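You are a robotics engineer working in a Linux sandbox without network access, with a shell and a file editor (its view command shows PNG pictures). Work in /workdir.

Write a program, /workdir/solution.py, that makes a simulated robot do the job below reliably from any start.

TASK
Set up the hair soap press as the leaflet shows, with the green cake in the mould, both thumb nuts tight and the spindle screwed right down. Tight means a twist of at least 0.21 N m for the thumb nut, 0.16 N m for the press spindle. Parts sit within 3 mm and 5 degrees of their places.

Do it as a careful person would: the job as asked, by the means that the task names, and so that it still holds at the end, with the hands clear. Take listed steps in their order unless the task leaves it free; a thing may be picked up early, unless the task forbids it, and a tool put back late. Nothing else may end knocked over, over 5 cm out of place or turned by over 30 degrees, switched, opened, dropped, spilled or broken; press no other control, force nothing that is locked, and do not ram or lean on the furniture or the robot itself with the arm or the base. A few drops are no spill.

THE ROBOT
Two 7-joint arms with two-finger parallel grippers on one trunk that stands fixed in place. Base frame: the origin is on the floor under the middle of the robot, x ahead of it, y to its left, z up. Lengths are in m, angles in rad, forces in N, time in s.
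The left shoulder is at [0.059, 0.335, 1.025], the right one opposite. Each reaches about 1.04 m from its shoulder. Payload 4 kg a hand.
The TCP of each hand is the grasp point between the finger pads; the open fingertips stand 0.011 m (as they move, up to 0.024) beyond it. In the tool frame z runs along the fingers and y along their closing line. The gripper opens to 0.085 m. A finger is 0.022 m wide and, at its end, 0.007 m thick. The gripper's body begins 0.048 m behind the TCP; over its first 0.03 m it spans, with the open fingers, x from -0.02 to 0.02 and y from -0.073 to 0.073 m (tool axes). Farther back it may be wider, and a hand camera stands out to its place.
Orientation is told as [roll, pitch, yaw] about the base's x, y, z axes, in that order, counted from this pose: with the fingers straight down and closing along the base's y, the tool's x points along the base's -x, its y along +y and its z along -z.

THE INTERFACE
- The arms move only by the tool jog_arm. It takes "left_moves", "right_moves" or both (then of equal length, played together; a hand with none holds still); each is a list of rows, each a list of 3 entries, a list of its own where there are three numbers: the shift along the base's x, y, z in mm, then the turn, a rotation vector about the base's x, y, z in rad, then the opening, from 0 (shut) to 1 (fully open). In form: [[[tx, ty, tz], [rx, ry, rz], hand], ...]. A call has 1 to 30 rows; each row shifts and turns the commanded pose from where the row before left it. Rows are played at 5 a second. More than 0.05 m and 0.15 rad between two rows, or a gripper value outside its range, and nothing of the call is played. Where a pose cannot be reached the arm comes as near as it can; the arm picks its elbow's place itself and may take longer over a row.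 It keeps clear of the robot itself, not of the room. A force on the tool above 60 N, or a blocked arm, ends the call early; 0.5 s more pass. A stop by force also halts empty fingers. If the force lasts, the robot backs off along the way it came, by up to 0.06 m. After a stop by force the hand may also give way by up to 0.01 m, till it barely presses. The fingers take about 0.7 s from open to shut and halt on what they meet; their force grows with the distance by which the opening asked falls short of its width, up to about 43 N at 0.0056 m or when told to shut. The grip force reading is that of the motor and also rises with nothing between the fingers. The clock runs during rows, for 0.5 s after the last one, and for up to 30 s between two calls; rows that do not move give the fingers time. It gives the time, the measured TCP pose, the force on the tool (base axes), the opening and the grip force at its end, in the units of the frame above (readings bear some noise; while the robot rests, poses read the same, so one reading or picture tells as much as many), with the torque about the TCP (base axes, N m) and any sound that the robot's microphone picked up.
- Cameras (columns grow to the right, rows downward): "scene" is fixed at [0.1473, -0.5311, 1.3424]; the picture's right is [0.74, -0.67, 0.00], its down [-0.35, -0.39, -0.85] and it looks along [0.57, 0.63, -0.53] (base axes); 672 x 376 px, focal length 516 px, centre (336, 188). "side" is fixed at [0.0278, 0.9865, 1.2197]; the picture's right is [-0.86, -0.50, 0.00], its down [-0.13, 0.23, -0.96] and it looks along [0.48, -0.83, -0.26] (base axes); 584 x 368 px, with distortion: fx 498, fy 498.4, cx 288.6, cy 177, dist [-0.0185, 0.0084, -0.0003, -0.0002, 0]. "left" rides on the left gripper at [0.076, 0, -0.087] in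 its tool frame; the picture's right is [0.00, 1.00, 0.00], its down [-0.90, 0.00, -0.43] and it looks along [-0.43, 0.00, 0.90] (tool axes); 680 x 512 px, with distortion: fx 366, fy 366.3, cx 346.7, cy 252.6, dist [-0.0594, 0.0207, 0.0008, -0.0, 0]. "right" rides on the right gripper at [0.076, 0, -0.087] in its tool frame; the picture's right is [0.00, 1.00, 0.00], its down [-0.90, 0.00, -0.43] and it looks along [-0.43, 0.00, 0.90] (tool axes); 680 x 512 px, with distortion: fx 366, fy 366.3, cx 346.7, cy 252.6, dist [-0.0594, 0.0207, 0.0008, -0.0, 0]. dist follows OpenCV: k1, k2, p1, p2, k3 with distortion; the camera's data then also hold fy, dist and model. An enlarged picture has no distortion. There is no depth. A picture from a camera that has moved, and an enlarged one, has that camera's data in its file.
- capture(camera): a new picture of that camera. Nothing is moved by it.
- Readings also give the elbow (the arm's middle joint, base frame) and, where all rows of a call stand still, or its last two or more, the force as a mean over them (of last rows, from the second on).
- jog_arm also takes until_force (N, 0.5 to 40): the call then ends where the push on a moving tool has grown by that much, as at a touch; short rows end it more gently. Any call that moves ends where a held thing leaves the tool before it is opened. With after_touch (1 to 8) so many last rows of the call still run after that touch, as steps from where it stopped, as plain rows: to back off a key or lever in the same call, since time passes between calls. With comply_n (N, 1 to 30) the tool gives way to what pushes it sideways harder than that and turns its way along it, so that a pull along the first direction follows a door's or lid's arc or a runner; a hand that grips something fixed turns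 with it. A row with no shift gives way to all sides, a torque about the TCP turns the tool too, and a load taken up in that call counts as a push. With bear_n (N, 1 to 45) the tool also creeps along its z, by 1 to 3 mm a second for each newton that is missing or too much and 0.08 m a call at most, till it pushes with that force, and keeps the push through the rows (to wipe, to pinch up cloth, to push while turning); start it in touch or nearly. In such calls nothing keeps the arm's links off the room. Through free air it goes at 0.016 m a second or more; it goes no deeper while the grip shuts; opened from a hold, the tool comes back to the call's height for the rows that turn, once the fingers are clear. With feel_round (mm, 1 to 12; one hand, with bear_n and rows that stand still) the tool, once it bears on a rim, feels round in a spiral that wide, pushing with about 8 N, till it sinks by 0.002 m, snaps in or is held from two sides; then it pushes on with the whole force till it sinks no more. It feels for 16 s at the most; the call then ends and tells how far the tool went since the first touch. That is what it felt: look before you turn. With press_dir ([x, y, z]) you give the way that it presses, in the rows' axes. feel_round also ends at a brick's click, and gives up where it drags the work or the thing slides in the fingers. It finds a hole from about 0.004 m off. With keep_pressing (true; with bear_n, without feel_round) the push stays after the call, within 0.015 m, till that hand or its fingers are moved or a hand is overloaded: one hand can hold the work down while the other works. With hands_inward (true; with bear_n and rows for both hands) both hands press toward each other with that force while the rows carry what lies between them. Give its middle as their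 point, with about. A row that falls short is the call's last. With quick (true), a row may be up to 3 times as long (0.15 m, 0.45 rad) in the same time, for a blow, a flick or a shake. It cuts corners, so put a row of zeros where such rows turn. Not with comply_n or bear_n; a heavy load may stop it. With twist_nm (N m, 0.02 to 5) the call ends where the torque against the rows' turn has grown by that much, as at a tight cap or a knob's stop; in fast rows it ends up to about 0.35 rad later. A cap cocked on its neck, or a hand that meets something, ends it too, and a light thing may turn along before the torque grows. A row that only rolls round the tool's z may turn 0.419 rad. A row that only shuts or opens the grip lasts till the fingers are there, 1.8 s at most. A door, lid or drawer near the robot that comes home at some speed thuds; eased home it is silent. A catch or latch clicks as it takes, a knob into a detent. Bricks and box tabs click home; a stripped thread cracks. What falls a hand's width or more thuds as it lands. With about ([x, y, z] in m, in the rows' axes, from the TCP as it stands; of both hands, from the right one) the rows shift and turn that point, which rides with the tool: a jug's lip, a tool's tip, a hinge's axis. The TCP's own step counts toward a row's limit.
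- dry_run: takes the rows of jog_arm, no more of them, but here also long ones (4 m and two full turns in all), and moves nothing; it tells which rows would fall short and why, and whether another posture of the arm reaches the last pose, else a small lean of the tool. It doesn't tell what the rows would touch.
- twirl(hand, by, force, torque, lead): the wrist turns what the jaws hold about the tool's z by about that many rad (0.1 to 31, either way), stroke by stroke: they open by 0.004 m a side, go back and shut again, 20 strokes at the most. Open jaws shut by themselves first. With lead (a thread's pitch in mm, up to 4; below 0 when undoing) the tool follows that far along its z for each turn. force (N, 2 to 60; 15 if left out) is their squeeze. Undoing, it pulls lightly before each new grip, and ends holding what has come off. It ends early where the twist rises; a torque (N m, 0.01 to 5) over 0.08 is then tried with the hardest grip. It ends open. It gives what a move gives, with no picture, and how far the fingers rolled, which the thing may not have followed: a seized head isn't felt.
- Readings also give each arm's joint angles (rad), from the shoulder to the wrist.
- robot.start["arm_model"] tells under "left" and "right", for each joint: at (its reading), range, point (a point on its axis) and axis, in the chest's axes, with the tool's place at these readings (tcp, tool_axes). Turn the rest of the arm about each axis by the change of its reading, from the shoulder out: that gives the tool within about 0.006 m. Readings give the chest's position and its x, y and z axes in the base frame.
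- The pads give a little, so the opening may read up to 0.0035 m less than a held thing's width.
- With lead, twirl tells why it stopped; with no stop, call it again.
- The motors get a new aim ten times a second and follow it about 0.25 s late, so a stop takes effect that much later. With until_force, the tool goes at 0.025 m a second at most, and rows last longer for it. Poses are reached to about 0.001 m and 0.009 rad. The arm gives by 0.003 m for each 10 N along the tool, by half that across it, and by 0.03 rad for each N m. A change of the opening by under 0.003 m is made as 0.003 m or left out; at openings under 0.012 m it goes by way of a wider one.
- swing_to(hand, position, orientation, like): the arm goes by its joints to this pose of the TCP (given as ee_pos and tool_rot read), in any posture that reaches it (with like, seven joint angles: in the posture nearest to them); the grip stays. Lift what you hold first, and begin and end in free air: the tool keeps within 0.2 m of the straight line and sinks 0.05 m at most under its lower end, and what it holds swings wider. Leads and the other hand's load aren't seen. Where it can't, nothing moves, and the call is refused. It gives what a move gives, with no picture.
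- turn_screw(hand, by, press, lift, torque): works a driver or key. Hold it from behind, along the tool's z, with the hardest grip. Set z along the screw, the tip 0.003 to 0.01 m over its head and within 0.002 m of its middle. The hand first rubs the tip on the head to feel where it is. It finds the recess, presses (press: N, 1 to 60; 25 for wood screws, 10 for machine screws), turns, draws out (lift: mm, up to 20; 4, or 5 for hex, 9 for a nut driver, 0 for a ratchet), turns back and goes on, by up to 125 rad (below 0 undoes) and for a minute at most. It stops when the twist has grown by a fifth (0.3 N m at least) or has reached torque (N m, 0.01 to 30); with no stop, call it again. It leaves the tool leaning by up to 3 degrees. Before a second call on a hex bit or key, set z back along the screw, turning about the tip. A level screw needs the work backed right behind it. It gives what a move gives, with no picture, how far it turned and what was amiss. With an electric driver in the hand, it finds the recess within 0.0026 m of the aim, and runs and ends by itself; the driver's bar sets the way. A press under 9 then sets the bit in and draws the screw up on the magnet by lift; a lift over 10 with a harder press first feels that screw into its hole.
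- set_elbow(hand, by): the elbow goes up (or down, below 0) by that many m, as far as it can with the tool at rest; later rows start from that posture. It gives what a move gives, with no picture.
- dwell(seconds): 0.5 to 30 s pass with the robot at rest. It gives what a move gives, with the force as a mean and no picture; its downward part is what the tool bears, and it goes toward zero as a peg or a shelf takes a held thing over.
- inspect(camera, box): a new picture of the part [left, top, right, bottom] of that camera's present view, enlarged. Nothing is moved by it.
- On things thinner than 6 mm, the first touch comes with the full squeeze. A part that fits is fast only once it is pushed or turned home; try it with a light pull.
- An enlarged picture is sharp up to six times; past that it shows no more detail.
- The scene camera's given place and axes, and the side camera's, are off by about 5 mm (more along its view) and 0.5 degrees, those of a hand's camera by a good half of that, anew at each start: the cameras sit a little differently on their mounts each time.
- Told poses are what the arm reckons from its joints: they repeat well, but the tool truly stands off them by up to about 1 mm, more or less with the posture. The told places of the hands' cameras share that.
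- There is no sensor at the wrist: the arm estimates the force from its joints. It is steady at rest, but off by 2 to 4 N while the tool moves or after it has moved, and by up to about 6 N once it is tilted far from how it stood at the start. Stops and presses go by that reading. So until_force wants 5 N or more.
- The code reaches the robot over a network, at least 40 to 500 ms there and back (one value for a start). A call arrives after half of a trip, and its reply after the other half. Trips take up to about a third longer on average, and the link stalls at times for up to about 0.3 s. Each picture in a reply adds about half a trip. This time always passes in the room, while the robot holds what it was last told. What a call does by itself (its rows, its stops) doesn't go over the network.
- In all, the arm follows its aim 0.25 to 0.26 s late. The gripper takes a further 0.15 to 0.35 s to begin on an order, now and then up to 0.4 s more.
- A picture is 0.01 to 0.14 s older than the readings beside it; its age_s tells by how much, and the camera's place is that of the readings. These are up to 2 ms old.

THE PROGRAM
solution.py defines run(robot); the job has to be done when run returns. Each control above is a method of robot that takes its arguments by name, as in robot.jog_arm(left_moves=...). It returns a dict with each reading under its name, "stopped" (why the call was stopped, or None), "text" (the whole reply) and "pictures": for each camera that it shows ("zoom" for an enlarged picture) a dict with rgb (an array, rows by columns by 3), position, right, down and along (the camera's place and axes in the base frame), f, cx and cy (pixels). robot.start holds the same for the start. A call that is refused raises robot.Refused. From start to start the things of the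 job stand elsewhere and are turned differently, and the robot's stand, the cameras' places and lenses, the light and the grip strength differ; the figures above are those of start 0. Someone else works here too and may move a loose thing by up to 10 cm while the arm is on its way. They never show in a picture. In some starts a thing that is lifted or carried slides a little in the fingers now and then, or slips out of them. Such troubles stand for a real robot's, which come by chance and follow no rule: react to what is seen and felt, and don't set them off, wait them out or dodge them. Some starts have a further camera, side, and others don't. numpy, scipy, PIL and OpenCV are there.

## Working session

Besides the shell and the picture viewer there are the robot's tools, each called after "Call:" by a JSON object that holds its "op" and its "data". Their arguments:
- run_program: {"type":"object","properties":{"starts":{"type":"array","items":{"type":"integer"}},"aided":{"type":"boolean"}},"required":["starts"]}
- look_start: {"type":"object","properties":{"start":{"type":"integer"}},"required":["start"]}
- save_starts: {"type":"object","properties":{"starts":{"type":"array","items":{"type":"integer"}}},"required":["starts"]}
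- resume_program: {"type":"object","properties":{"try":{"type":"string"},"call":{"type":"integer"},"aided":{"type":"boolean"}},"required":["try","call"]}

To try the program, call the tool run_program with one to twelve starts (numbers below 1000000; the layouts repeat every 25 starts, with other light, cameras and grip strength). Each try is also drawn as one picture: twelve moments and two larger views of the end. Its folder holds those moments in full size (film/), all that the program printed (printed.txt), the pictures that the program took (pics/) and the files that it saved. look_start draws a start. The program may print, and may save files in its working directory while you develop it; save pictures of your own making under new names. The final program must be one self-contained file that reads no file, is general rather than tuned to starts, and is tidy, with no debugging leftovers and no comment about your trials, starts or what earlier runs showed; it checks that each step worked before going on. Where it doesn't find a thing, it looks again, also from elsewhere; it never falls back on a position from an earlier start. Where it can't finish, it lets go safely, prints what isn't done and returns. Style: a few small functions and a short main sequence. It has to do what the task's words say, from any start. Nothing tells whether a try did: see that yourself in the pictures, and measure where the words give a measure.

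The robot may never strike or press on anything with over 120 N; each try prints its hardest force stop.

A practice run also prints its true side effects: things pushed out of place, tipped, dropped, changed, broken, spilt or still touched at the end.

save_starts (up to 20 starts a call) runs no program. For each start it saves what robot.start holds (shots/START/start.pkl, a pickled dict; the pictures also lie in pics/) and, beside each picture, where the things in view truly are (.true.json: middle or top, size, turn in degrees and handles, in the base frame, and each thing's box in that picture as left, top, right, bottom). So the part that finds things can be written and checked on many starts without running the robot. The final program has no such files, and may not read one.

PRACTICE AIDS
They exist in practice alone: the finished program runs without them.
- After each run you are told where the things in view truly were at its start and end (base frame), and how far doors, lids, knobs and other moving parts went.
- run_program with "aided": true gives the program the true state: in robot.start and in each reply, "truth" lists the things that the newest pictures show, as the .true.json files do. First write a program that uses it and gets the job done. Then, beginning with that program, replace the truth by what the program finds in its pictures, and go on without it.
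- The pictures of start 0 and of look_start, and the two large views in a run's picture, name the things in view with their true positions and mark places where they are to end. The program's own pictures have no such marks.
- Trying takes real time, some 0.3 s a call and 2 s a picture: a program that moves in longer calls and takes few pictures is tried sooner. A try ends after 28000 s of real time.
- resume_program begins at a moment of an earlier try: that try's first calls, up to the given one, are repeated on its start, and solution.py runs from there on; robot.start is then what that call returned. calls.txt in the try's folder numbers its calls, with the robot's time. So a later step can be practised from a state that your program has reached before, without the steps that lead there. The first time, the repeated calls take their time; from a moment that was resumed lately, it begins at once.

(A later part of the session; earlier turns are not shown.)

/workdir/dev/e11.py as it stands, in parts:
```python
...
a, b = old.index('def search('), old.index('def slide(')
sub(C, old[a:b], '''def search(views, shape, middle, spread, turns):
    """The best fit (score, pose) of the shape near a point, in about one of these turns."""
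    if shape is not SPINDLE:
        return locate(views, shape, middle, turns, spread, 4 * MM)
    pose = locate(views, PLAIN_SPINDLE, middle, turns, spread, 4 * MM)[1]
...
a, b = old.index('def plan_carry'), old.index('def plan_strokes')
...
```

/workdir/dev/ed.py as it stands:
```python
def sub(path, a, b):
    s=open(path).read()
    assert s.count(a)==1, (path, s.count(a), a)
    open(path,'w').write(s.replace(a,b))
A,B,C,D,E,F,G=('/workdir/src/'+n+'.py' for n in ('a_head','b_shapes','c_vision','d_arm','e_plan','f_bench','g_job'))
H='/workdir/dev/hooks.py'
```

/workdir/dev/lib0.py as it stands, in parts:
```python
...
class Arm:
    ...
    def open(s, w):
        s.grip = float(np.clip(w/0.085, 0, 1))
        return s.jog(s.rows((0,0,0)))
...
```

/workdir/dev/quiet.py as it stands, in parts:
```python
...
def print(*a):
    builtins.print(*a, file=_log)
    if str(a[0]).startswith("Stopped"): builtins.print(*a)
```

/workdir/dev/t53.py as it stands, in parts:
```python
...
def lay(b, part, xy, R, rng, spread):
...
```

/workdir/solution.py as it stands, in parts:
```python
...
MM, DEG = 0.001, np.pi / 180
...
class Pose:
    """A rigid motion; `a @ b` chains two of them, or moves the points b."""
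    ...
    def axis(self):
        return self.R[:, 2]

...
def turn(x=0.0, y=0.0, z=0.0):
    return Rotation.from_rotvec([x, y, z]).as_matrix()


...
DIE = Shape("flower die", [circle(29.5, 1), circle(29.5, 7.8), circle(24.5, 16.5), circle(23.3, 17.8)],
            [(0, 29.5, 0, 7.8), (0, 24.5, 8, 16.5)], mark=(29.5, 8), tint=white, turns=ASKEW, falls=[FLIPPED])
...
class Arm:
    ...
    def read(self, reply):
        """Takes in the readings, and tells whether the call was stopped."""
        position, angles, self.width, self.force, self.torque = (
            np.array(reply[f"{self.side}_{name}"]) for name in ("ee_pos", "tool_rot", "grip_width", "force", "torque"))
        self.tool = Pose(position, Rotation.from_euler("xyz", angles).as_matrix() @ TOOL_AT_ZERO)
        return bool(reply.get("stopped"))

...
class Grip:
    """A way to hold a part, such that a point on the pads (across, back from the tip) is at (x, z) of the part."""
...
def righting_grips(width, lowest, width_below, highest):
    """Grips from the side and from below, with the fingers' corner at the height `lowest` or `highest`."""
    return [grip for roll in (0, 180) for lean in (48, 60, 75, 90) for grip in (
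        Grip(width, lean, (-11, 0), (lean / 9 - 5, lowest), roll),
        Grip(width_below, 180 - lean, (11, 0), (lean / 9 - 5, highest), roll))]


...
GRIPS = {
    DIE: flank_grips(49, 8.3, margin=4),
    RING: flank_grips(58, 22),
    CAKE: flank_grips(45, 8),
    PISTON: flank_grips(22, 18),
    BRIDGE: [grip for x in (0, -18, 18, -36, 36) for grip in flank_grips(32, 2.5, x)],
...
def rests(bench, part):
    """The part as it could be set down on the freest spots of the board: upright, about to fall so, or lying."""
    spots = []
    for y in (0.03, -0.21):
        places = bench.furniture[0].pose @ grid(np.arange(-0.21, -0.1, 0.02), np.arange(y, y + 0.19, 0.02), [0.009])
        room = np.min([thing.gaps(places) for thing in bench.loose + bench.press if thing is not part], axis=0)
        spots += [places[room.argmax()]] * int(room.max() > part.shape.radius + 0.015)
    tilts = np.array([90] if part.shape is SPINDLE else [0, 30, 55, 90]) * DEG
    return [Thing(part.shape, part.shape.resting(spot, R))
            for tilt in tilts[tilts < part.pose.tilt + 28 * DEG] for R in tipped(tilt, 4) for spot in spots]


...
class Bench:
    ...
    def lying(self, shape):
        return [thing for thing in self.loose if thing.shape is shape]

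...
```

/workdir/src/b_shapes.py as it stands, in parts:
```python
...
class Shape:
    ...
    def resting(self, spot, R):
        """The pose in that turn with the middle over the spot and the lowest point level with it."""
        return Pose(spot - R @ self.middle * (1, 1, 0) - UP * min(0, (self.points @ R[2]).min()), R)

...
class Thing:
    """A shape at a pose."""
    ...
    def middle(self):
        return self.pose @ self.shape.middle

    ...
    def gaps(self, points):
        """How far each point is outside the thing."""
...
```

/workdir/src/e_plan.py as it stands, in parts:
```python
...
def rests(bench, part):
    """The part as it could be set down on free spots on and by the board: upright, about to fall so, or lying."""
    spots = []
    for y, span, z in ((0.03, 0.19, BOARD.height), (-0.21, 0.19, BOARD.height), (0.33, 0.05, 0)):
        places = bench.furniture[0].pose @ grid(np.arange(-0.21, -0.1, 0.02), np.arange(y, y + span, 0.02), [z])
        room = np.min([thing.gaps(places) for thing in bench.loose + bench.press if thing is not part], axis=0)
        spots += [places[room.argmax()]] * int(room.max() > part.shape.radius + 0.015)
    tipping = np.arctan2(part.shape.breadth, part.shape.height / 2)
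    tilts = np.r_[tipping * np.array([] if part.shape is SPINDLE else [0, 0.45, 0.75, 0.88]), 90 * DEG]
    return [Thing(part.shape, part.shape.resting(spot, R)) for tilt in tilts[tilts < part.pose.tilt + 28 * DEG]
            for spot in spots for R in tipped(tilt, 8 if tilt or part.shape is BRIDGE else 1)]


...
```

```bash
cd /workdir; cat src/b_shapes.py src/d_arm.py
```

```text
# ---------------------------------------------------------------- the things (sizes in mm)

def circle(r, z, x=0.0, lobes=0.0, count=None):
    a = np.linspace(0, 2 * np.pi, (count or int(np.clip(4 * r, 20, 60))) + 1)
    r = r + lobes * np.cos(6 * a)
    return np.c_[x + r * np.cos(a), r * np.sin(a), z + 0 * a]


def line(a, b, step=5.0):
    return np.linspace(a, b, int(norm(np.subtract(b, a)) / step) + 2)


def rectangle(length, width, z, corner):
    x, y = length / 2, width / 2
    return [edge for s in (1, -1) for edge in (line([corner - x, s * y, z], [x - corner, s * y, z]),
                                               line([s * x, corner - y, z], [s * x, y - corner, z]))]


def anyhow(r, g, b, usual):
    return g >= 0


def red(r, g, b, usual):
    return (r > 1.6 * g) & (r > 1.7 * b)


def lime(r, g, b, usual):
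    return (g > 0.95 * r) & (g > 1.3 * b) & (r > 1.15 * b)


def green(r, g, b, usual):
    return (g > 1.08 * r) & (g > 1.04 * b)


def white(r, g, b, usual):
    return (np.minimum(r, b) > 0.72 * np.maximum(r, b)) & (g > np.minimum(1.1 * usual, 225))


def black(r, g, b, usual):
    return (g < 0.33 * usual) | (g < 0.6 * usual) & (g < 1.2 * np.maximum(r, b)) & (r < 1.25 * b)


def yellow(r, g, b, usual):
    return (g > 1.5 * b) & (g > 0.7 * r)


def wooden(r, g, b, usual):
    return (r > 1.12 * b) & (r >= g)


def pink(r, g, b, usual):
    return (r > 1.04 * g) & (b > 0.94 * g)


class Shape:
    """A thing's sharp edges, its upright barrels (x, radius, foot, top, lobes) and a block (length, width, top).

    For the first search it has a round mark (radius, height), a test of its colour and its likely turns; `falls` are
    the further sets of turns in which it may come to lie when it is dropped.
    """

    def __init__(self, name, edges, barrels=(), block=None, mark=None, tint=anyhow, turns=(np.eye(3),), middle=None,
                 bore=-np.inf, sure=0.42, spots=None, falls=()):
        self.name, self.tint, self.turns, self.falls, self.bore, self.sure = name, tint, turns, falls, bore * MM, sure
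        self.points = np.vstack([(e[1:] + e[:-1]) / 2 for e in edges]) * MM
        self.tangents = np.vstack([np.diff(e, axis=0) for e in edges])
        self.tangents /= norm(self.tangents, axis=1, keepdims=True)
        self.barrels = [np.r_[barrel, 0][:5] * MM for barrel in barrels]
        self.block = block and np.array(block) * MM
        self.mark = mark and np.array(mark) * MM
        self.height = self.points[:, 2].max()
        self.middle = UP * (middle * MM if middle else self.height / 2)
        self.radius = norm(self.points - self.middle, axis=1).max()
        self.breadth = self.points[:, 1].max()
        self.spots = self.middle + circle(0.55 * self.breadth, 0, count=6)[1:] if spots is None else spots * MM

    def posed(self, middle, R):
        return Pose(middle - R @ self.middle, R)

    def resting(self, spot, R):
        """The pose in that turn with the middle over the spot and the lowest point level with it."""
        return Pose(spot - R @ self.middle * (1, 1, 0) - UP * min(0, (self.points @ R[2]).min()), R)

    def hides(self, points, eye):
        """Which points (own frame) the barrels hide from the eye."""
        ray, hidden, skin = eye - points, np.zeros(len(points), bool), 0.4 * MM
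        for x, r, foot, top, lobes in self.barrels:
            ends = (np.array([[foot + skin], [top - skin]]) - points[:, 2]) / (ray[:, 2] + 1e-12)
            enter, leave = np.maximum(ends.min(0), 0), ends.max(0)
            offset = points[:, :2] - [x, 0]
            nearest = np.clip(-(offset * ray[:, :2]).sum(1) / (ray[:, :2] ** 2 + 1e-12).sum(1), enter, leave)
            u, v = (offset + nearest[:, None] * ray[:, :2]).T
            hidden |= (leave > enter) & (np.hypot(u, v) < r + lobes * np.cos(6 * np.arctan2(v, u)) - skin)
        exits = points + ray * (self.height * (ray[:, 2:] > 0) - points[:, 2:]) / (ray[:, 2:] + 1e-12)
        return hidden & (np.maximum(norm(points[:, :2], axis=1) - skin, norm(exits[:, :2], axis=1) + skin) > self.bore)

    def outline(self, eye):
        """The points and tangents of the edges and flanks that show from the eye (own frame)."""
        points, tangents = [self.points], [self.tangents]
        for x, r, foot, top, lobes in self.barrels:
            if np.hypot(eye[0] - x, eye[1]) > max(1.2 * r, 0.2 * abs(eye[2])):
                rim, z = circle(r, 0, x, lobes, 120), np.arange(foot + 1.5 * MM, top - MM, 2 * MM)
                bearing = np.angle(((rim - eye) @ (1, 1j, 0)) / (x - eye @ (1, 1j, 0)))
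                for flank in rim[[bearing.argmin(), bearing.argmax()]]:
                    points.append(flank + z[:, None] * UP)
                    tangents.append(np.tile(UP, (len(z), 1)))
        points, tangents = np.vstack(points), np.vstack(tangents)
        shown = ~self.hides(points, eye)
        return points[shown], tangents[shown]


class Thing:
    """A shape at a pose."""

    def __init__(self, shape, pose):
        self.shape, self.pose = shape, pose

    @property
    def middle(self):
        return self.pose @ self.shape.middle

    @property
    def points(self):
        return self.pose @ self.shape.points

    def gaps(self, points):
        """How far each point is outside the thing."""
        points, block = self.pose.inv @ points, self.shape.block
        gaps = [np.c_[np.hypot(points[:, 0] - x, points[:, 1]) - r - lobes, abs(points[:, 2] - (foot + top) / 2)
                      - (top - foot) / 2] for x, r, foot, top, lobes in self.shape.barrels]
        if block is not None:
            gaps.append(abs(points - UP * block / 2) - block / 2)
        gaps = np.min([norm(np.maximum(gap, 0), axis=1) + np.minimum(gap.max(1), 0) for gap in gaps], axis=0)
        return np.maximum(gaps, self.shape.bore - np.hypot(points[:, 0], points[:, 1]))

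    def hides(self, points, eye):
        rays = (eye - points) / norm(eye - points, axis=1, keepdims=True)
        way = points[:, None] + np.arange(0.001, 0.13, 0.005)[:, None] * rays[:, None]
        return (self.gaps(way.reshape(-1, 3)).reshape(len(points), -1) < -0.3 * MM).any(1)


def nearby(things, part, distance=0.2):
    return [thing for thing in things if thing.gaps(part.middle[None])[0] < distance]


def yaws(count, span=np.pi):
    return [turn(z=a) for a in np.arange(count) * span / count]


def tipped(tilt, count):
    return [R @ turn(y=tilt) for R in yaws(count, 2 * np.pi)]


def box(name, length, width, top, corner=1, holes=(), **more):
    edges = rectangle(length, width, top, corner) + [circle(r, top, x) for x, r in holes]
    spots = grid((-0.4, 0.4), (-0.25, 0.25), [1]) * (length, width, top)
    return Shape(name, edges, block=(length, width, top), spots=spots, **{"turns": yaws(45), **more})


def spindle(knob_edges, lobes):
    return Shape("press spindle", knob_edges + [circle(11, 18), circle(11, 23), circle(3.7, 0.6)],
                 [(0, 3.7, 0.6, 3), (0, 5.6, 3, 18), (0, 11, 18, 23), (0, 6, 23, 38), (0, 20, 40, 52, lobes)],
                 mark=(19, 25), tint=black, turns=[np.eye(3)] + tipped(66 * DEG, 24) + tipped(90 * DEG, 24),
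                 falls=[FLIPPED], middle=46, sure=0.22, spots=np.vstack([circle(16, z, count=8)[1:] for z in (41, 51)]))


POST = 70
ASKEW = [np.eye(3)] + tipped(15 * DEG, 8) + tipped(27 * DEG, 8)
LEANING = [R @ turn(z=-Pose(R=R).yaw) for R in ASKEW + tipped(7 * DEG, 8)]
LYING, FLIPPED = tipped(90 * DEG, 48), [R @ turn(x=np.pi) for R in ASKEW]
BASE = Shape("press base",
             rectangle(182.9, 109.2, 13.8, 12) + [circle(30.9, 12.6)]
             + [circle(r, z, x) for x in (POST, -POST) for r, z in ((8, 84.6), (3, 107.6))],
             [(x, *post) for x in (POST, -POST) for post in ((8, 14, 84.6), (3.9, 84.6, 107))],
             block=(184, 110, 14), mark=(30.5, 13), tint=green, turns=yaws(45), middle=13,
             spots=circle(44, 13, count=6)[1:])
DIE = Shape("flower die", [circle(29.5, 1), circle(29.5, 7.8), circle(24.5, 16.5), circle(23.3, 17.8)],
            [(0, 29.5, 0, 7.8), (0, 24.5, 8, 16.5)], mark=(29.5, 8), tint=white, turns=ASKEW, falls=[FLIPPED])
RING = Shape("mould ring", [circle(29, 0.5), circle(29.05, 43.9), circle(26.2, 43.9)],
             [(0, 29, 0, 43.5)], mark=(28, 44), turns=ASKEW, falls=[LYING[:24]], bore=25)
CAKE = Shape("soap cake", [circle(22.3, 1.2), circle(22, 20)],
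             [(0, 22.35, 1, 20)], mark=(22.5, 20), tint=lime, turns=ASKEW, falls=[LYING[:24]])
PISTON = Shape("press piston", [circle(24.4, 0.7), circle(24.4, 15.4), circle(10.6, 30.8)],
               [(0, 24.45, 0, 15.4), (0, 10.8, 16, 30.8)], mark=(24.5, 15), tint=red, turns=ASKEW,
               falls=[LYING[::2], tipped(130 * DEG, 24), FLIPPED])
BRIDGE = box("press bridge", 172, 32, 14, 7, ((0, 6.6), (POST, 4.9), (-POST, 4.9)), mark=(6.6, 14), sure=0.6)
NUT = Shape("thumb nut", [circle(13.55, 14), circle(4.35, 14), circle(13.55, 4.05), circle(8.9, 0), circle(5.15, 0)],
            [(0, 13.9, 4.05, 13.8), (0, 8.9, 0, 4.05)], mark=(14, 13), turns=ASKEW,
            falls=[LYING[::2], FLIPPED[:9]], bore=4.35)
SPINDLE = spindle([circle(r, z, 0, 0.08 * r, 36) for r, z in ((18.05, 38), (20, 40), (20, 52), (18.05, 54))], 1.6)
PLAIN_SPINDLE = spindle([circle(19.5, z, count=48) for z in (38.5, 53.5)], 0)
BOARD = box("work board", 530, 500, 9, turns=[turn(z=a * DEG) for a in range(-8, 9)])
TABLE = box("table", 900, 2000, 30)
LEAFLET = box("leaflet", 120, 420, 290)
STAND = box("parts stand", 70, 70, 25, 6, [(0, 6.5)], tint=wooden, turns=yaws(24, 90 * DEG))
CARTON = box("hair oil carton", 72, 24, 22, tint=yellow)
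BAR = box("shampoo bar", 56, 40, 20, tint=pink)
PADS = Shape("finger pads", [line(*np.multiply(ends, (1, s, 1)), 1.2) for s in (1, -1) for ends in (
    ((10.6, 44.62, -23), (10.6, 44.62, 5)), ((10.6, 49.68, -23), (10.6, 49.68, 5)),
    ((10.6, 45.3, -25.4), (10.6, 49, -25.4)), ((10.6, 45.3, 9.01), (10.6, 49, 9.01)),
    ((-5, 42.55, 11.36), (5, 42.55, 11.36)), ((-10.6, 42.55, -12), (-10.6, 42.55, 5)))])


# ---------------------------------------------------------------- the arms

WIDEST, HAND_LENGTH, WRIST_REACH = 0.085, 0.3095, (0.3, 0.727)
CAMERA = Pose((0.076, 0, -0.087), turn(y=-25.5 * DEG) @ turn(z=90 * DEG))
TOOL_AT_ZERO = np.diag([-1.0, 1.0, -1.0])
EASY_POSTURE = [-0.3, 0.6, -0.6, 1.5, 0.4, 1.2, 0.0]


def skin(low, high, step):
    points = grid(*(np.linspace(a, b, int((b - a) / step) + 2) for a, b in zip(low, high)))
    return points[((points == low) | (points == high)).any(1)]


@lru_cache(None)
def hand_points(opening):
    """Points on the outside of the hand, in the tool frame."""
    inner, tip = opening / 2 / MM, fingertip(opening) / MM
    half = np.vstack([skin((-11, inner, tip - 32), (11, inner + 7.5, tip), 4),
                      skin((-14, inner, -50), (14, inner + 22, tip - 32), 8),
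                      skin((-20, 0, -90), (20, 73, -48), 8), skin((-55, 0, -125), (38, 38, -85), 10),
                      skin((38, 0, -125), (100, 17, -78), 10), skin((-45, 0, -175), (85, 45, -125), 20),
                      skin((-50, 0, -330), (50, 50, -175), 30)])
    return np.vstack([half, half * (1, -1, 1)]) * MM


def aimed(point, distance, heading, lean):
    """The tool pose whose camera looks at the point from that distance."""
    R = hand_axes(heading, lean)
    return Pose(point - R @ (CAMERA @ (UP * distance)), R)


class Arm:
    """One arm with its tool pose as read and as commanded (aim), its camera and its load (posed in the tool frame)."""

    def __init__(self, robot, side):
        self.robot, self.side = robot, side
        self.sign = 1 if side == "left" else -1
        chest = Pose(robot.start["chest position"], np.transpose(robot.start["chest axes"]))
        self.shoulder = chest @ robot.start["arm_model"][side]["point"][1]
        self.camera, self.opening, self.load, self.taken_at = CAMERA, WIDEST, None, None
        self.read(robot.start)
        self.aim = self.tool

    def read(self, reply):
        """Takes in the readings, and tells whether the call was stopped."""
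        position, angles, self.width, self.force, self.torque = (
            np.array(reply[f"{self.side}_{name}"]) for name in ("ee_pos", "tool_rot", "grip_width", "force", "torque"))
        self.tool = Pose(position, Rotation.from_euler("xyz", angles).as_matrix() @ TOOL_AT_ZERO)
        return bool(reply.get("stopped"))

    def bearing(self, point):
        return np.arctan2(*(point - self.shoulder)[1::-1])

    def spare_reach(self, tool):
        distance = norm(tool.p - HAND_LENGTH * tool.axis - self.shoulder)
        return min(distance - WRIST_REACH[0], WRIST_REACH[1] - distance)

    def unfold(self, tool):
        """Position, swing from straight down and twist from the outward bearing: in these terms paths are straight."""
        swing = np.cross(-UP, tool.axis) / np.sinc(np.arccos(np.clip(-tool.axis[2], -0.99, 1)) / np.pi)
        return np.r_[tool.p, swing[:2], wrap(Pose(R=turn(*-swing) @ tool.R).yaw - self.bearing(tool.p))]

    def between(self, start, end, step):
        a, b = self.unfold(start), self.unfold(end)
        turning = norm((b - a)[3:5]) + abs(b - a)[5] + 2 * norm((b - a)[:2])
        return [Pose(k[:3], turn(*k[3:5]) @ hand_axes(k[5] + self.bearing(k[:3]), 0))
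                for k in np.linspace(a, b, int(max(norm((b - a)[:3]) / step, turning / 0.135)) + 2)[1:]]

    def play(self, poses, **stops):
        """Goes through the poses, and tells whether something stopped the hand."""
        rows = [[((b.p - a.p) / MM).tolist(), rotation_between(a.R, b.R).tolist(), self.opening / WIDEST]
                for a, b in zip([self.aim] + poses, poses)]
        stopped = any(self.read(self.robot.jog_arm(**{f"{self.side}_moves": rows[first:first + 30]}, **stops))
                      for first in range(0, len(rows), 30))
        self.aim = self.tool if stopped else poses[-1]
        return stopped

    def follow(self, poses, **stops):
        """Goes through the poses in free air, and sees that it arrives."""
        watch(self, poses)  # dev
        if self.play(poses + poses[-1:], **stops):
            raise Trouble(f"the {self.side} arm was stopped on its way")
        shift, twist = self.tool.p - self.aim.p, rotation_between(self.aim.R, self.tool.R)
        trust = np.clip(norm(shift) / 0.003, 0.3, 1)
        self.aim = Pose(self.aim.p + trust * shift, turn(*trust * twist) @ self.aim.R)
        if norm(shift) > 0.012 or norm(twist) > 5 * DEG:
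            raise Trouble(f"the {self.side} arm fell short")

    def move(self, *goals, step=0.035, **stops):
        self.follow([pose for a, b in zip((self.aim,) + goals, goals) for pose in self.between(a, b, step)], **stops)

    def lower(self, height, force):
        """Lowers the tool slowly to that height, and tells whether it met something."""
        return self.play(self.between(self.aim, self.aim + UP * (height - self.aim.p[2]), 0.002), until_force=force)

    def feel_down(self):
        """Bears down lightly, and feels round till the load sinks into its place."""
        self.play([self.aim] * 2, bear_n=8, feel_round=4, press_dir=[0, 0, -1])
        self.aim = self.tool

    def grip(self, opening):
        self.opening = float(min(opening, WIDEST))
        self.play([self.aim] * 2)

    def close(self, grip, part):
        self.grip(0)
        if abs(self.width - grip.width) > 0.004:
            raise Trouble(f"the fingers did not close on the {part.shape.name}")

    def raised(self, tool, ceiling):
        """The pose lifted till the hand and its load are above the ceiling."""
        points = np.vstack([hand_points(0.04), self.load.points]) if self.load else hand_points(0.04)
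        return tool + UP * max(0.0, ceiling - (tool @ points)[:, 2].min())

    def travel(self, goal, ceiling):
        """Goes up above the ceiling, across, and carefully down to the goal."""
        top, end = self.raised(self.aim, ceiling), self.raised(goal, ceiling)
        self.move(top, *(self.raised(pose, ceiling) for pose in self.between(top, end, 0.03)))
        if end.p[2] > goal.p[2] + MM:
            self.move(goal, step=0.005, until_force=8)

    def swing(self, goal, ceiling):
        """Goes to a pose high over the bench, ending in an easy posture."""
        self.opening = WIDEST
        with suppress(Trouble):
            self.move(self.raised(self.aim, ceiling + 0.06))
        angles = Rotation.from_matrix(goal.R @ TOOL_AT_ZERO).as_euler("xyz")
        try:
            self.read(self.robot.swing_to(hand=self.side, position=goal.p.tolist(), orientation=angles.tolist(),
                                          like=EASY_POSTURE))
            self.aim = self.tool
        except self.robot.Refused:
            self.travel(goal, ceiling)

    def view(self, box):
        picture = self.robot.inspect(camera=self.side, box=[int(k) for k in box])["pictures"]["zoom"]
        return View(picture, self.tool @ self.camera)

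    def look(self, point, radius, at_load=False):
        """An enlarged picture of what lies within the radius of the point."""
        x, y, z = (self.tool @ self.camera).inv @ point
        centre = np.clip((345, 253) + 360 * np.array([x, y]) / z, (60, 45), (620, 467))
        half = max(45, 366 * radius / z) * np.array([4 / 3, 1])
        view = self.view([*np.maximum(centre - half, 0), *np.minimum(centre + half, (680, 512))])
        view.block_out_hand(self.tool, self.width)
        if self.load and not at_load:
            view.block_out(self.tool @ self.load.pose @ (1.05 * self.load.shape.points))
        return view

    def calibrate(self):
        """Finds how the camera sits on the hand, from how it shows the open fingers."""
        views = [self.view(box) for box in ((110, 300, 290, 440), (410, 300, 590, 440))]
        camera, middle = views[0].camera, self.tool @ PADS.middle
        score, seen = best(locate(views, PADS, middle + camera.axis * depth, [self.tool.R], (6 * MM,) * 3, 1.5 * MM)
                           for depth in (-7 * MM, 0, 7 * MM))
        note("calibrated", self.side, score)  # dev
        if score > 0.6:
            self.camera = seen.inv @ camera
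```

```bash
cd /workdir; cat src/c_vision.py; cat dev/t53.py; cat dev/r16.py
```

```text
# ---------------------------------------------------------------- seeing

# How firmly a fit holds to its first guess in x, y, z and in the turns about them.
FREE = np.array([0.02, 0.02, 0.02, 1e-4, 1e-4, 1e-5])
STEADY = np.array([0.02, 0.02, 0.02, 1e3, 1e3, 1e-5])
SLIDING = np.array([0.02, 0.02, 1e5, 1e3, 1e3, 1e-5])


def fingertip(opening):
    """How far the fingertips stand beyond the TCP."""
    return np.sqrt(0.0571 ** 2 - (opening / 2 - 0.0055) ** 2) - 0.0325


class View:
    """An enlarged picture from a hand camera, with the camera's pose."""

    def __init__(self, picture, camera):
        self.camera, self.f, self.centre = camera, picture["f"], np.array([picture["cx"], picture["cy"]]) - 0.5
        self.rgb = cv2.GaussianBlur(picture["rgb"].astype(np.float32), (0, 0), 1.0)
        self.free = np.pad(np.ones(np.subtract(self.rgb.shape[:2], 6), np.uint8), 3)
        self.usual, self.fields, self.screens = np.median(self.rgb[..., 1]), {}, []

    def project(self, points):
        local = self.camera.inv @ points
        depth = np.maximum(local[..., 2], 0.005)
        return self.centre + self.f * local[..., :2] / depth[..., None], depth

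    def block_out(self, *corners):
        """Marks what a convex body hides."""
        pixels = np.clip(self.project(np.vstack(corners))[0], -2e4, 2e4).astype(np.int32)
        cv2.fillConvexPoly(self.free, cv2.convexHull(pixels), 0)
        self.fields = {}

    def block_out_hand(self, tool, opening):
        inner, tip = opening / 2 - 0.4 * MM, fingertip(opening) + 0.5 * MM
        for s in (1, -1):
            self.block_out(tool @ grid((-0.0115, 0.0115), (s * inner, s * (inner + 0.009)), (tip - 0.04, tip)))
            self.block_out(tool @ grid((-0.014, 0.014), (s * inner, s * (inner + 0.016)), [tip - 0.038]),
                           tool @ grid((-0.02, 0.02), (s * 0.01, s * 0.075), [-0.062]))
        self.block_out(tool @ grid((-0.02, 0.02), (-0.07, 0.07), (-0.08, -0.055)))

    @staticmethod
    def sample(image, pixels):
        flat = pixels.reshape(-1, pixels.shape[-2], 2).astype(np.float32)
        return cv2.remap(image, flat, None, cv2.INTER_LINEAR).reshape(pixels.shape[:-1] + image.shape[2:])

    def field(self, blur):
        """The direction of the picture's edges as a double angle, weak where there are none."""
        blur = round(np.clip(blur, 0.8, 14) ** 0.5 * 3) ** 2 / 9
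        if blur not in self.fields:
            gx, gy = (cv2.Sobel(self.rgb, -1, *d) / 8 for d in ((1, 0), (0, 1)))
            tensor = np.stack([(gx * gx - gy * gy).sum(2), (2 * gx * gy).sum(2), (gx * gx + gy * gy).sum(2)], -1)
            tensor = cv2.GaussianBlur(tensor / np.sqrt(tensor[..., 2:] + 4), (0, 0), blur)
            self.fields[blur] = tensor[..., :2] / (tensor[..., 2:] + 4 / blur ** 0.5) * self.free[..., None]
        return self.fields[blur]

    def outline(self, shape, pose):
        """The shape's visible edge points, their pixels and depths, and the edges' normals in the picture."""
        points, tangents = shape.outline(pose.inv @ self.camera.p)
        for screen in self.screens:
            shown = ~screen.hides(pose @ points, self.camera.p) | (screen.shape is shape)
            if shown.any():
                points, tangents = points[shown], tangents[shown]
        pixels, depth = self.project(pose @ points)
        along = self.project(pose @ (points + 1e-4 * tangents))[0] - pixels
        return pose @ points, pixels, depth, along[:, ::-1] * (-1, 1) / (norm(along, axis=1, keepdims=True) + 1e-12)

    def agreement(self, shape, pose, shifts, slack):
        """For each shift of the pose: the summed agreement with the picture's edges, and the points seen."""
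        points, _, depth, normal = self.outline(shape, pose)
        pixels = self.project(points + shifts[:, None])[0]
        double = np.c_[normal[:, 0] ** 2 - normal[:, 1] ** 2, 2 * normal[:, 0] * normal[:, 1]].astype(np.float32)
        found = self.sample(self.field(slack * self.f / depth.mean()), pixels)
        return np.einsum("spk,pk->s", found, double), self.sample(self.free, pixels).sum(1)

    def colouring(self, shape, pose, shifts):
        """For each shift of the pose: how many of the shape's spots have its colour, and how many are seen."""
        pixels = self.project(pose @ shape.spots + shifts[:, None])[0]
        free, colours = self.sample(self.free, pixels), self.sample(self.rgb, pixels).transpose(2, 0, 1)
        return (free * shape.tint(*colours, self.usual)).sum(1), free.sum(1)

    def misses(self, shape, pose, reach):
        """The outline's points, the normals of the planes of sight through the edges near them, and their misses."""
        points, pixels, depth, normal = self.outline(shape, pose)
        span = np.clip(reach * self.f / depth.mean(), 2.5, 40)
        steps = np.arange(-span - 1, span + 1.1, 0.5)
        across = pixels[:, None] + steps[:, None] * normal[:, None]
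        profile = sum(self.sample(self.rgb, across + a * normal[:, None, ::-1] * (-1, 1)) for a in (-2, 0, 2)) / 3
        slope = norm(profile[:, 2:] - profile[:, :-2], axis=2) * self.sample(self.free, across)[:, 1:-1]
        before, at, after, steps = slope[:, :-2], slope[:, 1:-1], slope[:, 2:], steps[2:-2]
        merit = ((at > before) & (at >= after) & (at > 2.5)) * np.sqrt(at) * np.exp(-(steps / span) ** 2)
        best = np.arange(len(points)), merit.argmax(1)
        offset = steps[best[1]] + 0.25 * (before - after)[best] / np.minimum((before - 2 * at + after)[best], -1e-6)
        planes = np.c_[normal, -((normal * (pixels - self.centre)).sum(1) + offset) / self.f] @ self.camera.R.T
        good = (merit[best] > 0) & (self.sample(self.free, pixels) > 0)
        return points[good], planes[good], ((points - self.camera.p) * planes).sum(1)[good]


def share(tallies, least):
    """The hits for each point seen, from the views' tallies of both; less where no view sees the least number."""
    hits, seen = np.swapaxes(tallies, 0, 1)
    return hits.sum(0) / np.maximum(seen.sum(0), 1) * np.minimum(seen.max(0) / least, 1)


def agreement(views, shape, pose, shifts=np.zeros((1, 3)), slack=0.0, least=0.4):
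    """From 0 to 1: how well the shape's edges lie on those in the pictures, for each shift of the pose."""
    return share([view.agreement(shape, pose, shifts, slack) for view in views], least * len(shape.points))


def robust_step(jacobian, misses, scale, stiffness, moved=0.0):
    """The step that cancels most misses, against a spring that pulls back to where the fit began."""
    step = np.zeros(len(stiffness))
    for _ in range(4):
        weighted = jacobian.T / (1 + ((misses + jacobian @ step) / scale) ** 2)
        step = -np.linalg.solve(weighted @ jacobian + np.diag(stiffness), weighted @ misses + stiffness * moved)
    return step


def refine(views, shape, pose, reach=3 * MM, stiffness=FREE):
    """Draws the shape's edges onto those in the pictures."""
    moved = np.zeros(6)
    for reach in np.geomspace(reach, 0.4 * MM, 9):
        points, planes, misses = map(np.concatenate, zip(*(view.misses(shape, pose, reach) for view in views)))
        middle = pose @ shape.middle
        step = robust_step(np.c_[planes, np.cross(points - middle, planes)], misses, 0.3 * reach, stiffness, moved)
        pose, moved = shape.posed(middle + step[:3], turn(*step[3:]) @ pose.R), moved + step
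    return pose


def tinted(views, shape, pose, shifts=np.zeros((1, 3))):
    """From 0 to 1: how much of what the views show of the shape has its colour, for each shift of the pose."""
    return share([view.colouring(shape, pose, shifts) for view in views], 0.5 * len(shape.spots))


def likeness(views, shape, pose, shifts=np.zeros((1, 3)), slack=0.0):
    """The agreement of the edges, lessened where the colour is wrong, and none below the table's top."""
    above = (pose @ shape.points)[:, 2].min() + shifts[:, 2] > TABLE_TOP - 0.008
    colour = 1.0 if shape.tint is anyhow else 0.4 + 0.6 * tinted(views, shape, pose, shifts)
    return above * colour * agreement(views, shape, pose, shifts, slack)


def settle(views, shape, pose, reach=3 * MM):
    """The refined fit (score, pose); a thing is taken to stand level unless it fits clearly better askew."""
    fits = []
    if shape is not BASE:
        pose, reach = refine(views, shape, pose, reach), MM
        fits.append((0.92 * likeness(views, shape, pose)[0], pose))
    if abs(pose.axis[2]) > np.cos(12 * DEG):
        R = turn(z=pose.yaw) @ turn(x=np.pi * (pose.axis[2] < 0))
        pose = refine(views, shape, shape.posed(pose @ shape.middle, R), reach, STEADY)
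        fits.append((likeness(views, shape, pose)[0], pose))
    return best(fits)


def best(fits):
    return max(fits, key=lambda fit: fit[0])


def lattice(spread, step):
    return grid(*(np.arange(-round(s / step), round(s / step) + 1) * step for s in spread))


def locate(views, shape, middle, turns, spread, step, tries=6):
    """The best fit (score, pose) of the shape with its middle within `spread` (x, y, z) of a point."""
    shifts, guesses = lattice(spread, step), []
    for R in turns:
        scores = likeness(views, shape, shape.posed(middle, R), shifts, 0.45 * step)
        guesses.append((scores.max(), shape.posed(middle + shifts[scores.argmax()], R)))
    guesses.sort(key=lambda guess: -guess[0])
    return best(settle(views, shape, pose, step) for _, pose in guesses[:tries])


def spins(shape, R):
    """The turn R, and those about the shape's own axis that look different."""
    return [R @ spin for spin in yaws(6 if shape is SPINDLE else 1, 60 * DEG)]


def search(views, shape, middle, spread, turns):
    """The best fit (score, pose) of the shape near a point, in about one of these turns."""
    if shape is not SPINDLE:
        return locate(views, shape, middle, turns, spread, min(4 * MM, shape.radius / 7))
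    pose = locate(views, PLAIN_SPINDLE, middle, turns, spread, 4 * MM)[1]
    return locate(views, shape, pose @ shape.middle, spins(shape, pose.R), (0.004,) * 3, 2 * MM)


def slide(view, thing):
    """The best fit (score, pose) of a thing whose height and tilt are known, and its place within a few mm."""
    shifts = lattice((0.004, 0.004, 0), 0.5 * MM)
    scores = agreement([view], thing.shape, thing.pose, shifts, 0.3 * MM)
    pose = refine([view], thing.shape, thing.pose + shifts[scores.argmax()], MM, SLIDING)
    return agreement([view], thing.shape, pose, least=0.08)[0], pose


def likely_places(views, shape, places, turns=()):
    """The places (on the bench) over which the shape shows best: its outline in these turns, or else its mark."""
    def merit(some):
        first, shifts = some[0], some - some[0]
        if turns:
            return np.max([likeness(views, shape, shape.resting(first, R), shifts, 2 * MM) for R in turns], 0)
        mark, centre = Shape("mark", [circle(shape.mark[0] / MM, 0)]), first + UP * (shape.mark[1] + 0.003)
        return (agreement(views, mark, Pose(centre), shifts, 2 * MM)
                + tinted(views, shape, Pose(centre - shape.middle), shifts))

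    merits, found = np.concatenate([merit(some) for some in np.array_split(places, len(places) // 3000 + 1)]), []
    for _ in range(3):
        found.append(places[merits.argmax()])
        merits[norm(places - found[-1], axis=1) < 0.022] = -1
    return found
"""Monte Carlo: how many set-downs it takes to right a fallen part"""
import pickle, sys, time, glob, re, collections
exec(open(sys.argv[1]).read())
def note(*a): pass
exec(open(sys.argv[2]).read())
S = {s.name: s for s in list(globals().values()) if isinstance(s, Shape) and s is not PLAIN_SPINDLE}
dec = lambda ts: [Thing(S[n], Pose(p, R)) for n, p, R in ts]
def bench_of(path):
    st = pickle.load(open(path, 'rb')); b = Bench.__new__(Bench)
    b.furniture, b.loose, b.press, b.failures, b.surveys, b.arms = dec(st['f']), dec(st['l']), dec(st['p']), Counter(), 2, []
    for side, a in zip(("left", "right"), st['arms']):
        arm = Arm.__new__(Arm); arm.side, arm.sign, arm.shoulder, arm.load = side, 1 if side == "left" else -1, a[0], None; b.arms.append(arm)
    return b
def lay(b, part, xy, R, rng, spread):
    for k in range(500):
        p = np.r_[xy + rng.normal(0, spread + k * 2e-4, 2), 0.754]
        g = b.furniture[0].gaps(np.array([[p[0], p[1], 0.7495]]))[0]
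        if g > 0.03: p[2] = 0.745
        elif g > 0 or p[0] < 0.54: continue
        pose = part.shape.resting(p, R)
        if p[0] > 0.53 and all(t.gaps(pose @ part.shape.points).min() > 0.001 and Thing(part.shape, pose).gaps(t.points).min() > 0 for t in b.loose + b.press + b.furniture[2:] if t is not part):
            part.pose = pose; return
LIMIT = {DIE: 74, RING: 52.8, CAKE: 64, PISTON: 67, NUT: 72}
idx, tilt0 = int(sys.argv[3]), float(sys.argv[4]); step = STEPS[idx]
files = {}
for f in sorted(glob.glob('/workdir/runs/0[3-5]*/state%d.pkl' % (idx + 1))):
    if not re.match(r'04[12]|057|055', f.split('/')[3]) and '054_start47' not in f: files[int(re.search(r'start(\d+)', f)[1]) % 25] = f
res, t0, worst = [], time.time(), 0
for lay_no, f in sorted(files.items()):
    rng = np.random.default_rng(lay_no); b = bench_of(f)
    if not b.lying(step.shape): continue
    part = b.lying(step.shape)[0]
    lay(b, part, part.middle[:2], turn(z=rng.uniform(0, 7)) @ turn(y=tilt0 * DEG), rng, 0.04)
    hist = []
    for n in range(6):
        t = time.time()
        try: arm, grip, take, put = plan_carry(b, b.arms, part, seat(b, step, step.let_go))
        except Trouble: hist.append('none'); break
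        finally: worst = max(worst, time.time() - t)
        if put is None: hist.append('ok'); break
        pose = put @ grip.pose.inv; tilt = pose.tilt / DEG; hist.append(round(tilt)); b.failures[arm, grip] += 1; b.surveys += 1
        mid, way = (pose @ part.shape.middle)[:2], pose.axis[:2] / (norm(pose.axis[:2]) + 1e-9); yaw = turn(z=np.arctan2(way[1], way[0]))
        if tilt < LIMIT[step.shape]: lay(b, part, mid - way * part.shape.breadth * (1 - np.cos(pose.tilt)), np.eye(3), rng, 0.004)
        elif step.shape is DIE: lay(b, part, mid + way * 0.04, turn(y=np.pi), rng, 0.004)
        else: lay(b, part, mid, yaw @ turn(y=90 * DEG), rng, 0.004)
    res.append((lay_no, hist))
print(sys.argv[2:], len(res), "ok", sum(h[-1] == 'ok' for _, h in res), "time %.0f worst %.0f" % (time.time() - t0, worst)); print(res)

def run(robot):
    robot.start["arm_model"] = pickle.load(open(sorted(__import__("glob").glob("/workdir/shots/*/start.pkl"))[0], "rb"))["arm_model"]
    robot = Spy(robot)
    bench = Bench(robot); DEV["bench"] = bench
    bench.dropped = {DIE}
    prepare(bench)
    attempt(bench, mount, STEPS[0])
    checkpoint(bench, robot)
```

```bash
cd /workdir
cat src/[a-z]_*.py | grep -v '# dev$' > /tmp/v4_old.py
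cat > dev/e_steep.py <<'EOF'
from ed import *
sub(E, '''    return [grip for roll in (0, 180) for lean in (48, 60, 75, 90) for grip in (
        Grip(width, lean, (-11, 0), (lean / 9 - 5, lowest), roll),
        Grip(width_below, 180 - lean, (11, 0), (lean / 9 - 5, highest), roll))]
''', '''    ways = list(product((48, 60, 75, 90), (0, 180)))
    return ([Grip(width, lean, (-11, 0), (lean / 9 - 5, lowest), roll) for lean, roll in ways]
            + [Grip(width_below, 180 - lean, (11, 0), (lean / 9 - 5, highest), roll)
               for lean, roll in ways + [(0, 180), (24, 180)]])
''')
sub(E, '''upright, about to fall so, or lying."""''', '''from upright to upside down."""''')
sub(E, '''[0, 0.45, 0.75, 0.88]), 90 * DEG]''', '''[0, 0.45, 0.75, 0.88]), 90 * DEG, np.pi]''')
EOF
cd dev; PYTHONPATH=. python3 e_steep.py; cd ..
cat src/[a-z]_*.py | grep -v '# dev$' > /tmp/v4_new.py
python3 - <<'EOF'
exec(open('/tmp/v4_new.py').read())
# which roll has the camera on the upper/outer side for the grips from below?
for lean in (0,24,48):
  for roll in (0,180):
    g = Grip(59, 180-lean, (11,0), (lean/9-5,12), roll)
    t = Pose(R=turn(x=np.pi)) @ g.pose
    print(lean, roll, 'axis', t.axis.round(2), 'cam side', t.R[:,0].round(2), 'tcp', (t.p/MM).round(1))
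g = GRIPS[DIE][2]; print('upright 24', g.pose.axis.round(2), g.pose.R[:,0].round(2))
EOF
nproc; cat /tmp/none.py
```

```text
0 0 axis [ 0. -0. -1.] cam side [-1. -0. -0.] tcp [6.  0.  7.3]
0 180 axis [ 0. -0. -1.] cam side [1. 0. 0.] tcp [6.  0.  7.3]
24 0 axis [ 0.41 -0.   -0.91] cam side [-0.91 -0.   -0.41] tcp [-0.1  0.  10.1]
24 180 axis [ 0.41 -0.   -0.91] cam side [0.91 0.   0.41] tcp [-0.1  0.  10.1]
48 0 axis [ 0.74 -0.   -0.67] cam side [-0.67 -0.   -0.74] tcp [-6.7  0.   9.1]
48 180 axis [ 0.74 -0.   -0.67] cam side [0.67 0.   0.74] tcp [-6.7  0.   9.1]
upright 24 [ 0.41  0.   -0.91] [0.91 0.   0.41]
2
```

```bash
cd /workdir; python3 - <<'EOF'
s = open('dev/t53.py').read()
s = s.replace('"""Monte Carlo: how many set-downs it takes to right a fallen part"""', '"""Monte Carlo: a part fallen on the base plate"""')
s = s.replace("LIMIT = {", '''def on_plate(b, part, R, rng):
    base = b.press[0]
    for k in range(2000):
        p = base.pose @ (rng.uniform(-0.09, 0.09), rng.uniform(-0.052, 0.052), 0.0142)
        pose = part.shape.resting(p, R)
        if all(t.gaps(pose @ part.shape.points).min() > 0.0001 and Thing(part.shape, pose).gaps(t.points).min() > 0 for t in b.loose + b.press if t is not part):
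            part.pose = pose; return
LIMIT = {''')
s = s.replace("lay(b, part, part.middle[:2], turn(z=rng.uniform(0, 7)) @ turn(y=tilt0 * DEG), rng, 0.04)", "on_plate(b, part, turn(z=rng.uniform(0, 7)) @ turn(y=tilt0 * DEG), rng)")
s = s.replace("        if tilt < LIMIT", "        if tilt > 170: lay(b, part, mid, pose.R, rng, 0.002)\n        elif tilt < LIMIT")
open('dev/t54.py','w').write(s)
EOF
cd dev; export OMP_NUM_THREADS=1 OPENBLAS_NUM_THREADS=1
(timeout 560 python3 t54.py /tmp/v4_old.py /tmp/none.py 0 180 > /tmp/o0.txt 2>&1 &) ; timeout 560 python3 t54.py /tmp/v4_new.py /tmp/none.py 0 180 > /tmp/n0.txt 2>&1; sleep 2; cat /tmp/o0.txt /tmp/n0.txt
```

```text
['/tmp/none.py', '0', '180'] 23 ok 15 time 97 worst 5
[(0, ['none']), (1, ['none']), (2, [33, 'ok']), (3, [33, 'ok']), (4, [33, 'ok']), (5, [33, 'ok']), (6, ['none']), (7, ['none']), (9, [33, 'ok']), (10, [33, 'ok']), (11, [55, 'ok']), (12, [55, 'ok']), (13, ['none']), (14, [33, 'ok']), (15, [33, 'ok']), (16, ['none']), (17, [55, 'ok']), (18, ['none']), (19, [33, 'ok']), (20, [55, 'ok']), (21, [55, 'ok']), (23, ['none']), (24, [33, 'ok'])]
['/tmp/none.py', '0', '180'] 23 ok 19 time 135 worst 7
[(0, [64, 'ok']), (1, ['none']), (2, [33, 'ok']), (3, [33, 'ok']), (4, [33, 'ok']), (5, [33, 'ok']), (6, [64, 'ok']), (7, ['none']), (9, [33, 'ok']), (10, [33, 'ok']), (11, [55, 'ok']), (12, [55, 'ok']), (13, ['none']), (14, [33, 'ok']), (15, [33, 'ok']), (16, [64, 'ok']), (17, [55, 'ok']), (18, ['none']), (19, [33, 'ok']), (20, [55, 'ok']), (21, [55, 'ok']), (23, [180, 64, 'ok']), (24, [33, 'ok'])]
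```

```bash
cd /workdir; sed 's/\[(0, 180), (24, 180)\]/[(lean, 180) for lean in (0, 12, 24, 36)]/' /tmp/v4_new.py > /tmp/v4_new2.py
cd dev; export OMP_NUM_THREADS=1 OPENBLAS_NUM_THREADS=1
( (timeout 270 python3 t54.py /tmp/v4_new2.py /tmp/none.py 0 180; timeout 280 python3 t54.py /tmp/v4_new2.py /tmp/none.py 3 180) > /tmp/o1.txt 2>&1 &) ; (timeout 270 python3 t54.py /tmp/v4_old.py /tmp/none.py 3 180; timeout 280 python3 t54.py /tmp/v4_new2.py /tmp/none.py 5 180) > /tmp/n1.txt 2>&1; sleep 5; cat /tmp/o1.txt /tmp/n1.txt
```

```text
['/tmp/none.py', '0', '180'] 23 ok 23 time 195 worst 10
[(0, [64, 'ok']), (1, [180, 64, 'ok']), (2, [33, 'ok']), (3, [33, 'ok']), (4, [33, 'ok']), (5, [33, 'ok']), (6, [55, 'ok']), (7, [180, 33, 'ok']), (9, [33, 'ok']), (10, [33, 'ok']), (11, [55, 'ok']), (12, [55, 'ok']), (13, [180, 64, 'ok']), (14, [33, 'ok']), (15, [33, 'ok']), (16, [55, 'ok']), (17, [55, 'ok']), (18, [180, 33, 'ok']), (19, [33, 'ok']), (20, [55, 'ok']), (21, [55, 'ok']), (23, [180, 64, 'ok']), (24, [33, 'ok'])]
['/tmp/none.py', '3', '180'] 23 ok 17 time 148 worst 10
[(0, ['none']), (1, ['none']), (2, [26, 'ok']), (3, [43, 'ok']), (4, [26, 'ok']), (5, ['none']), (6, [43, 'ok']), (7, [43, 'ok']), (9, [26, 'ok']), (10, [43, 'ok']), (11, ['none']), (12, [51, 'ok']), (13, [43, 'ok']), (14, [26, 'ok']), (15, [51, 'ok']), (16, [26, 'ok']), (17, [43, 'ok']), (18, [51, 'ok']), (19, [43, 'ok']), (20, ['none']), (21, [26, 'ok']), (23, ['none']), (24, [26, 'ok'])]
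['/tmp/none.py', '5', '180'] 23 ok 15 time 224 worst 16
[(0, ['none']), (1, [90, 0, 'ok']), (2, [90, 0, 'ok']), (3, [90, 0, 'ok']), (4, [90, 0, 'ok']), (5, ['none']), (6, [90, 0, 'ok']), (7, [90, 0, 'ok']), (9, [90, 0, 'ok']), (10, [90, 0, 'ok']), (11, [90, 0, 'ok']), (12, [90, 0, 'ok']), (13, [90, 0, 'ok']), (14, [90, 0, 'ok']), (15, [90, 0, 'ok']), (16, ['none']), (17, ['none']), (18, ['none']), (19, ['none']), (20, ['none']), (21, [90, 0, 'ok']), (23, ['none']), (24, [90, 0, 'ok'])]
```

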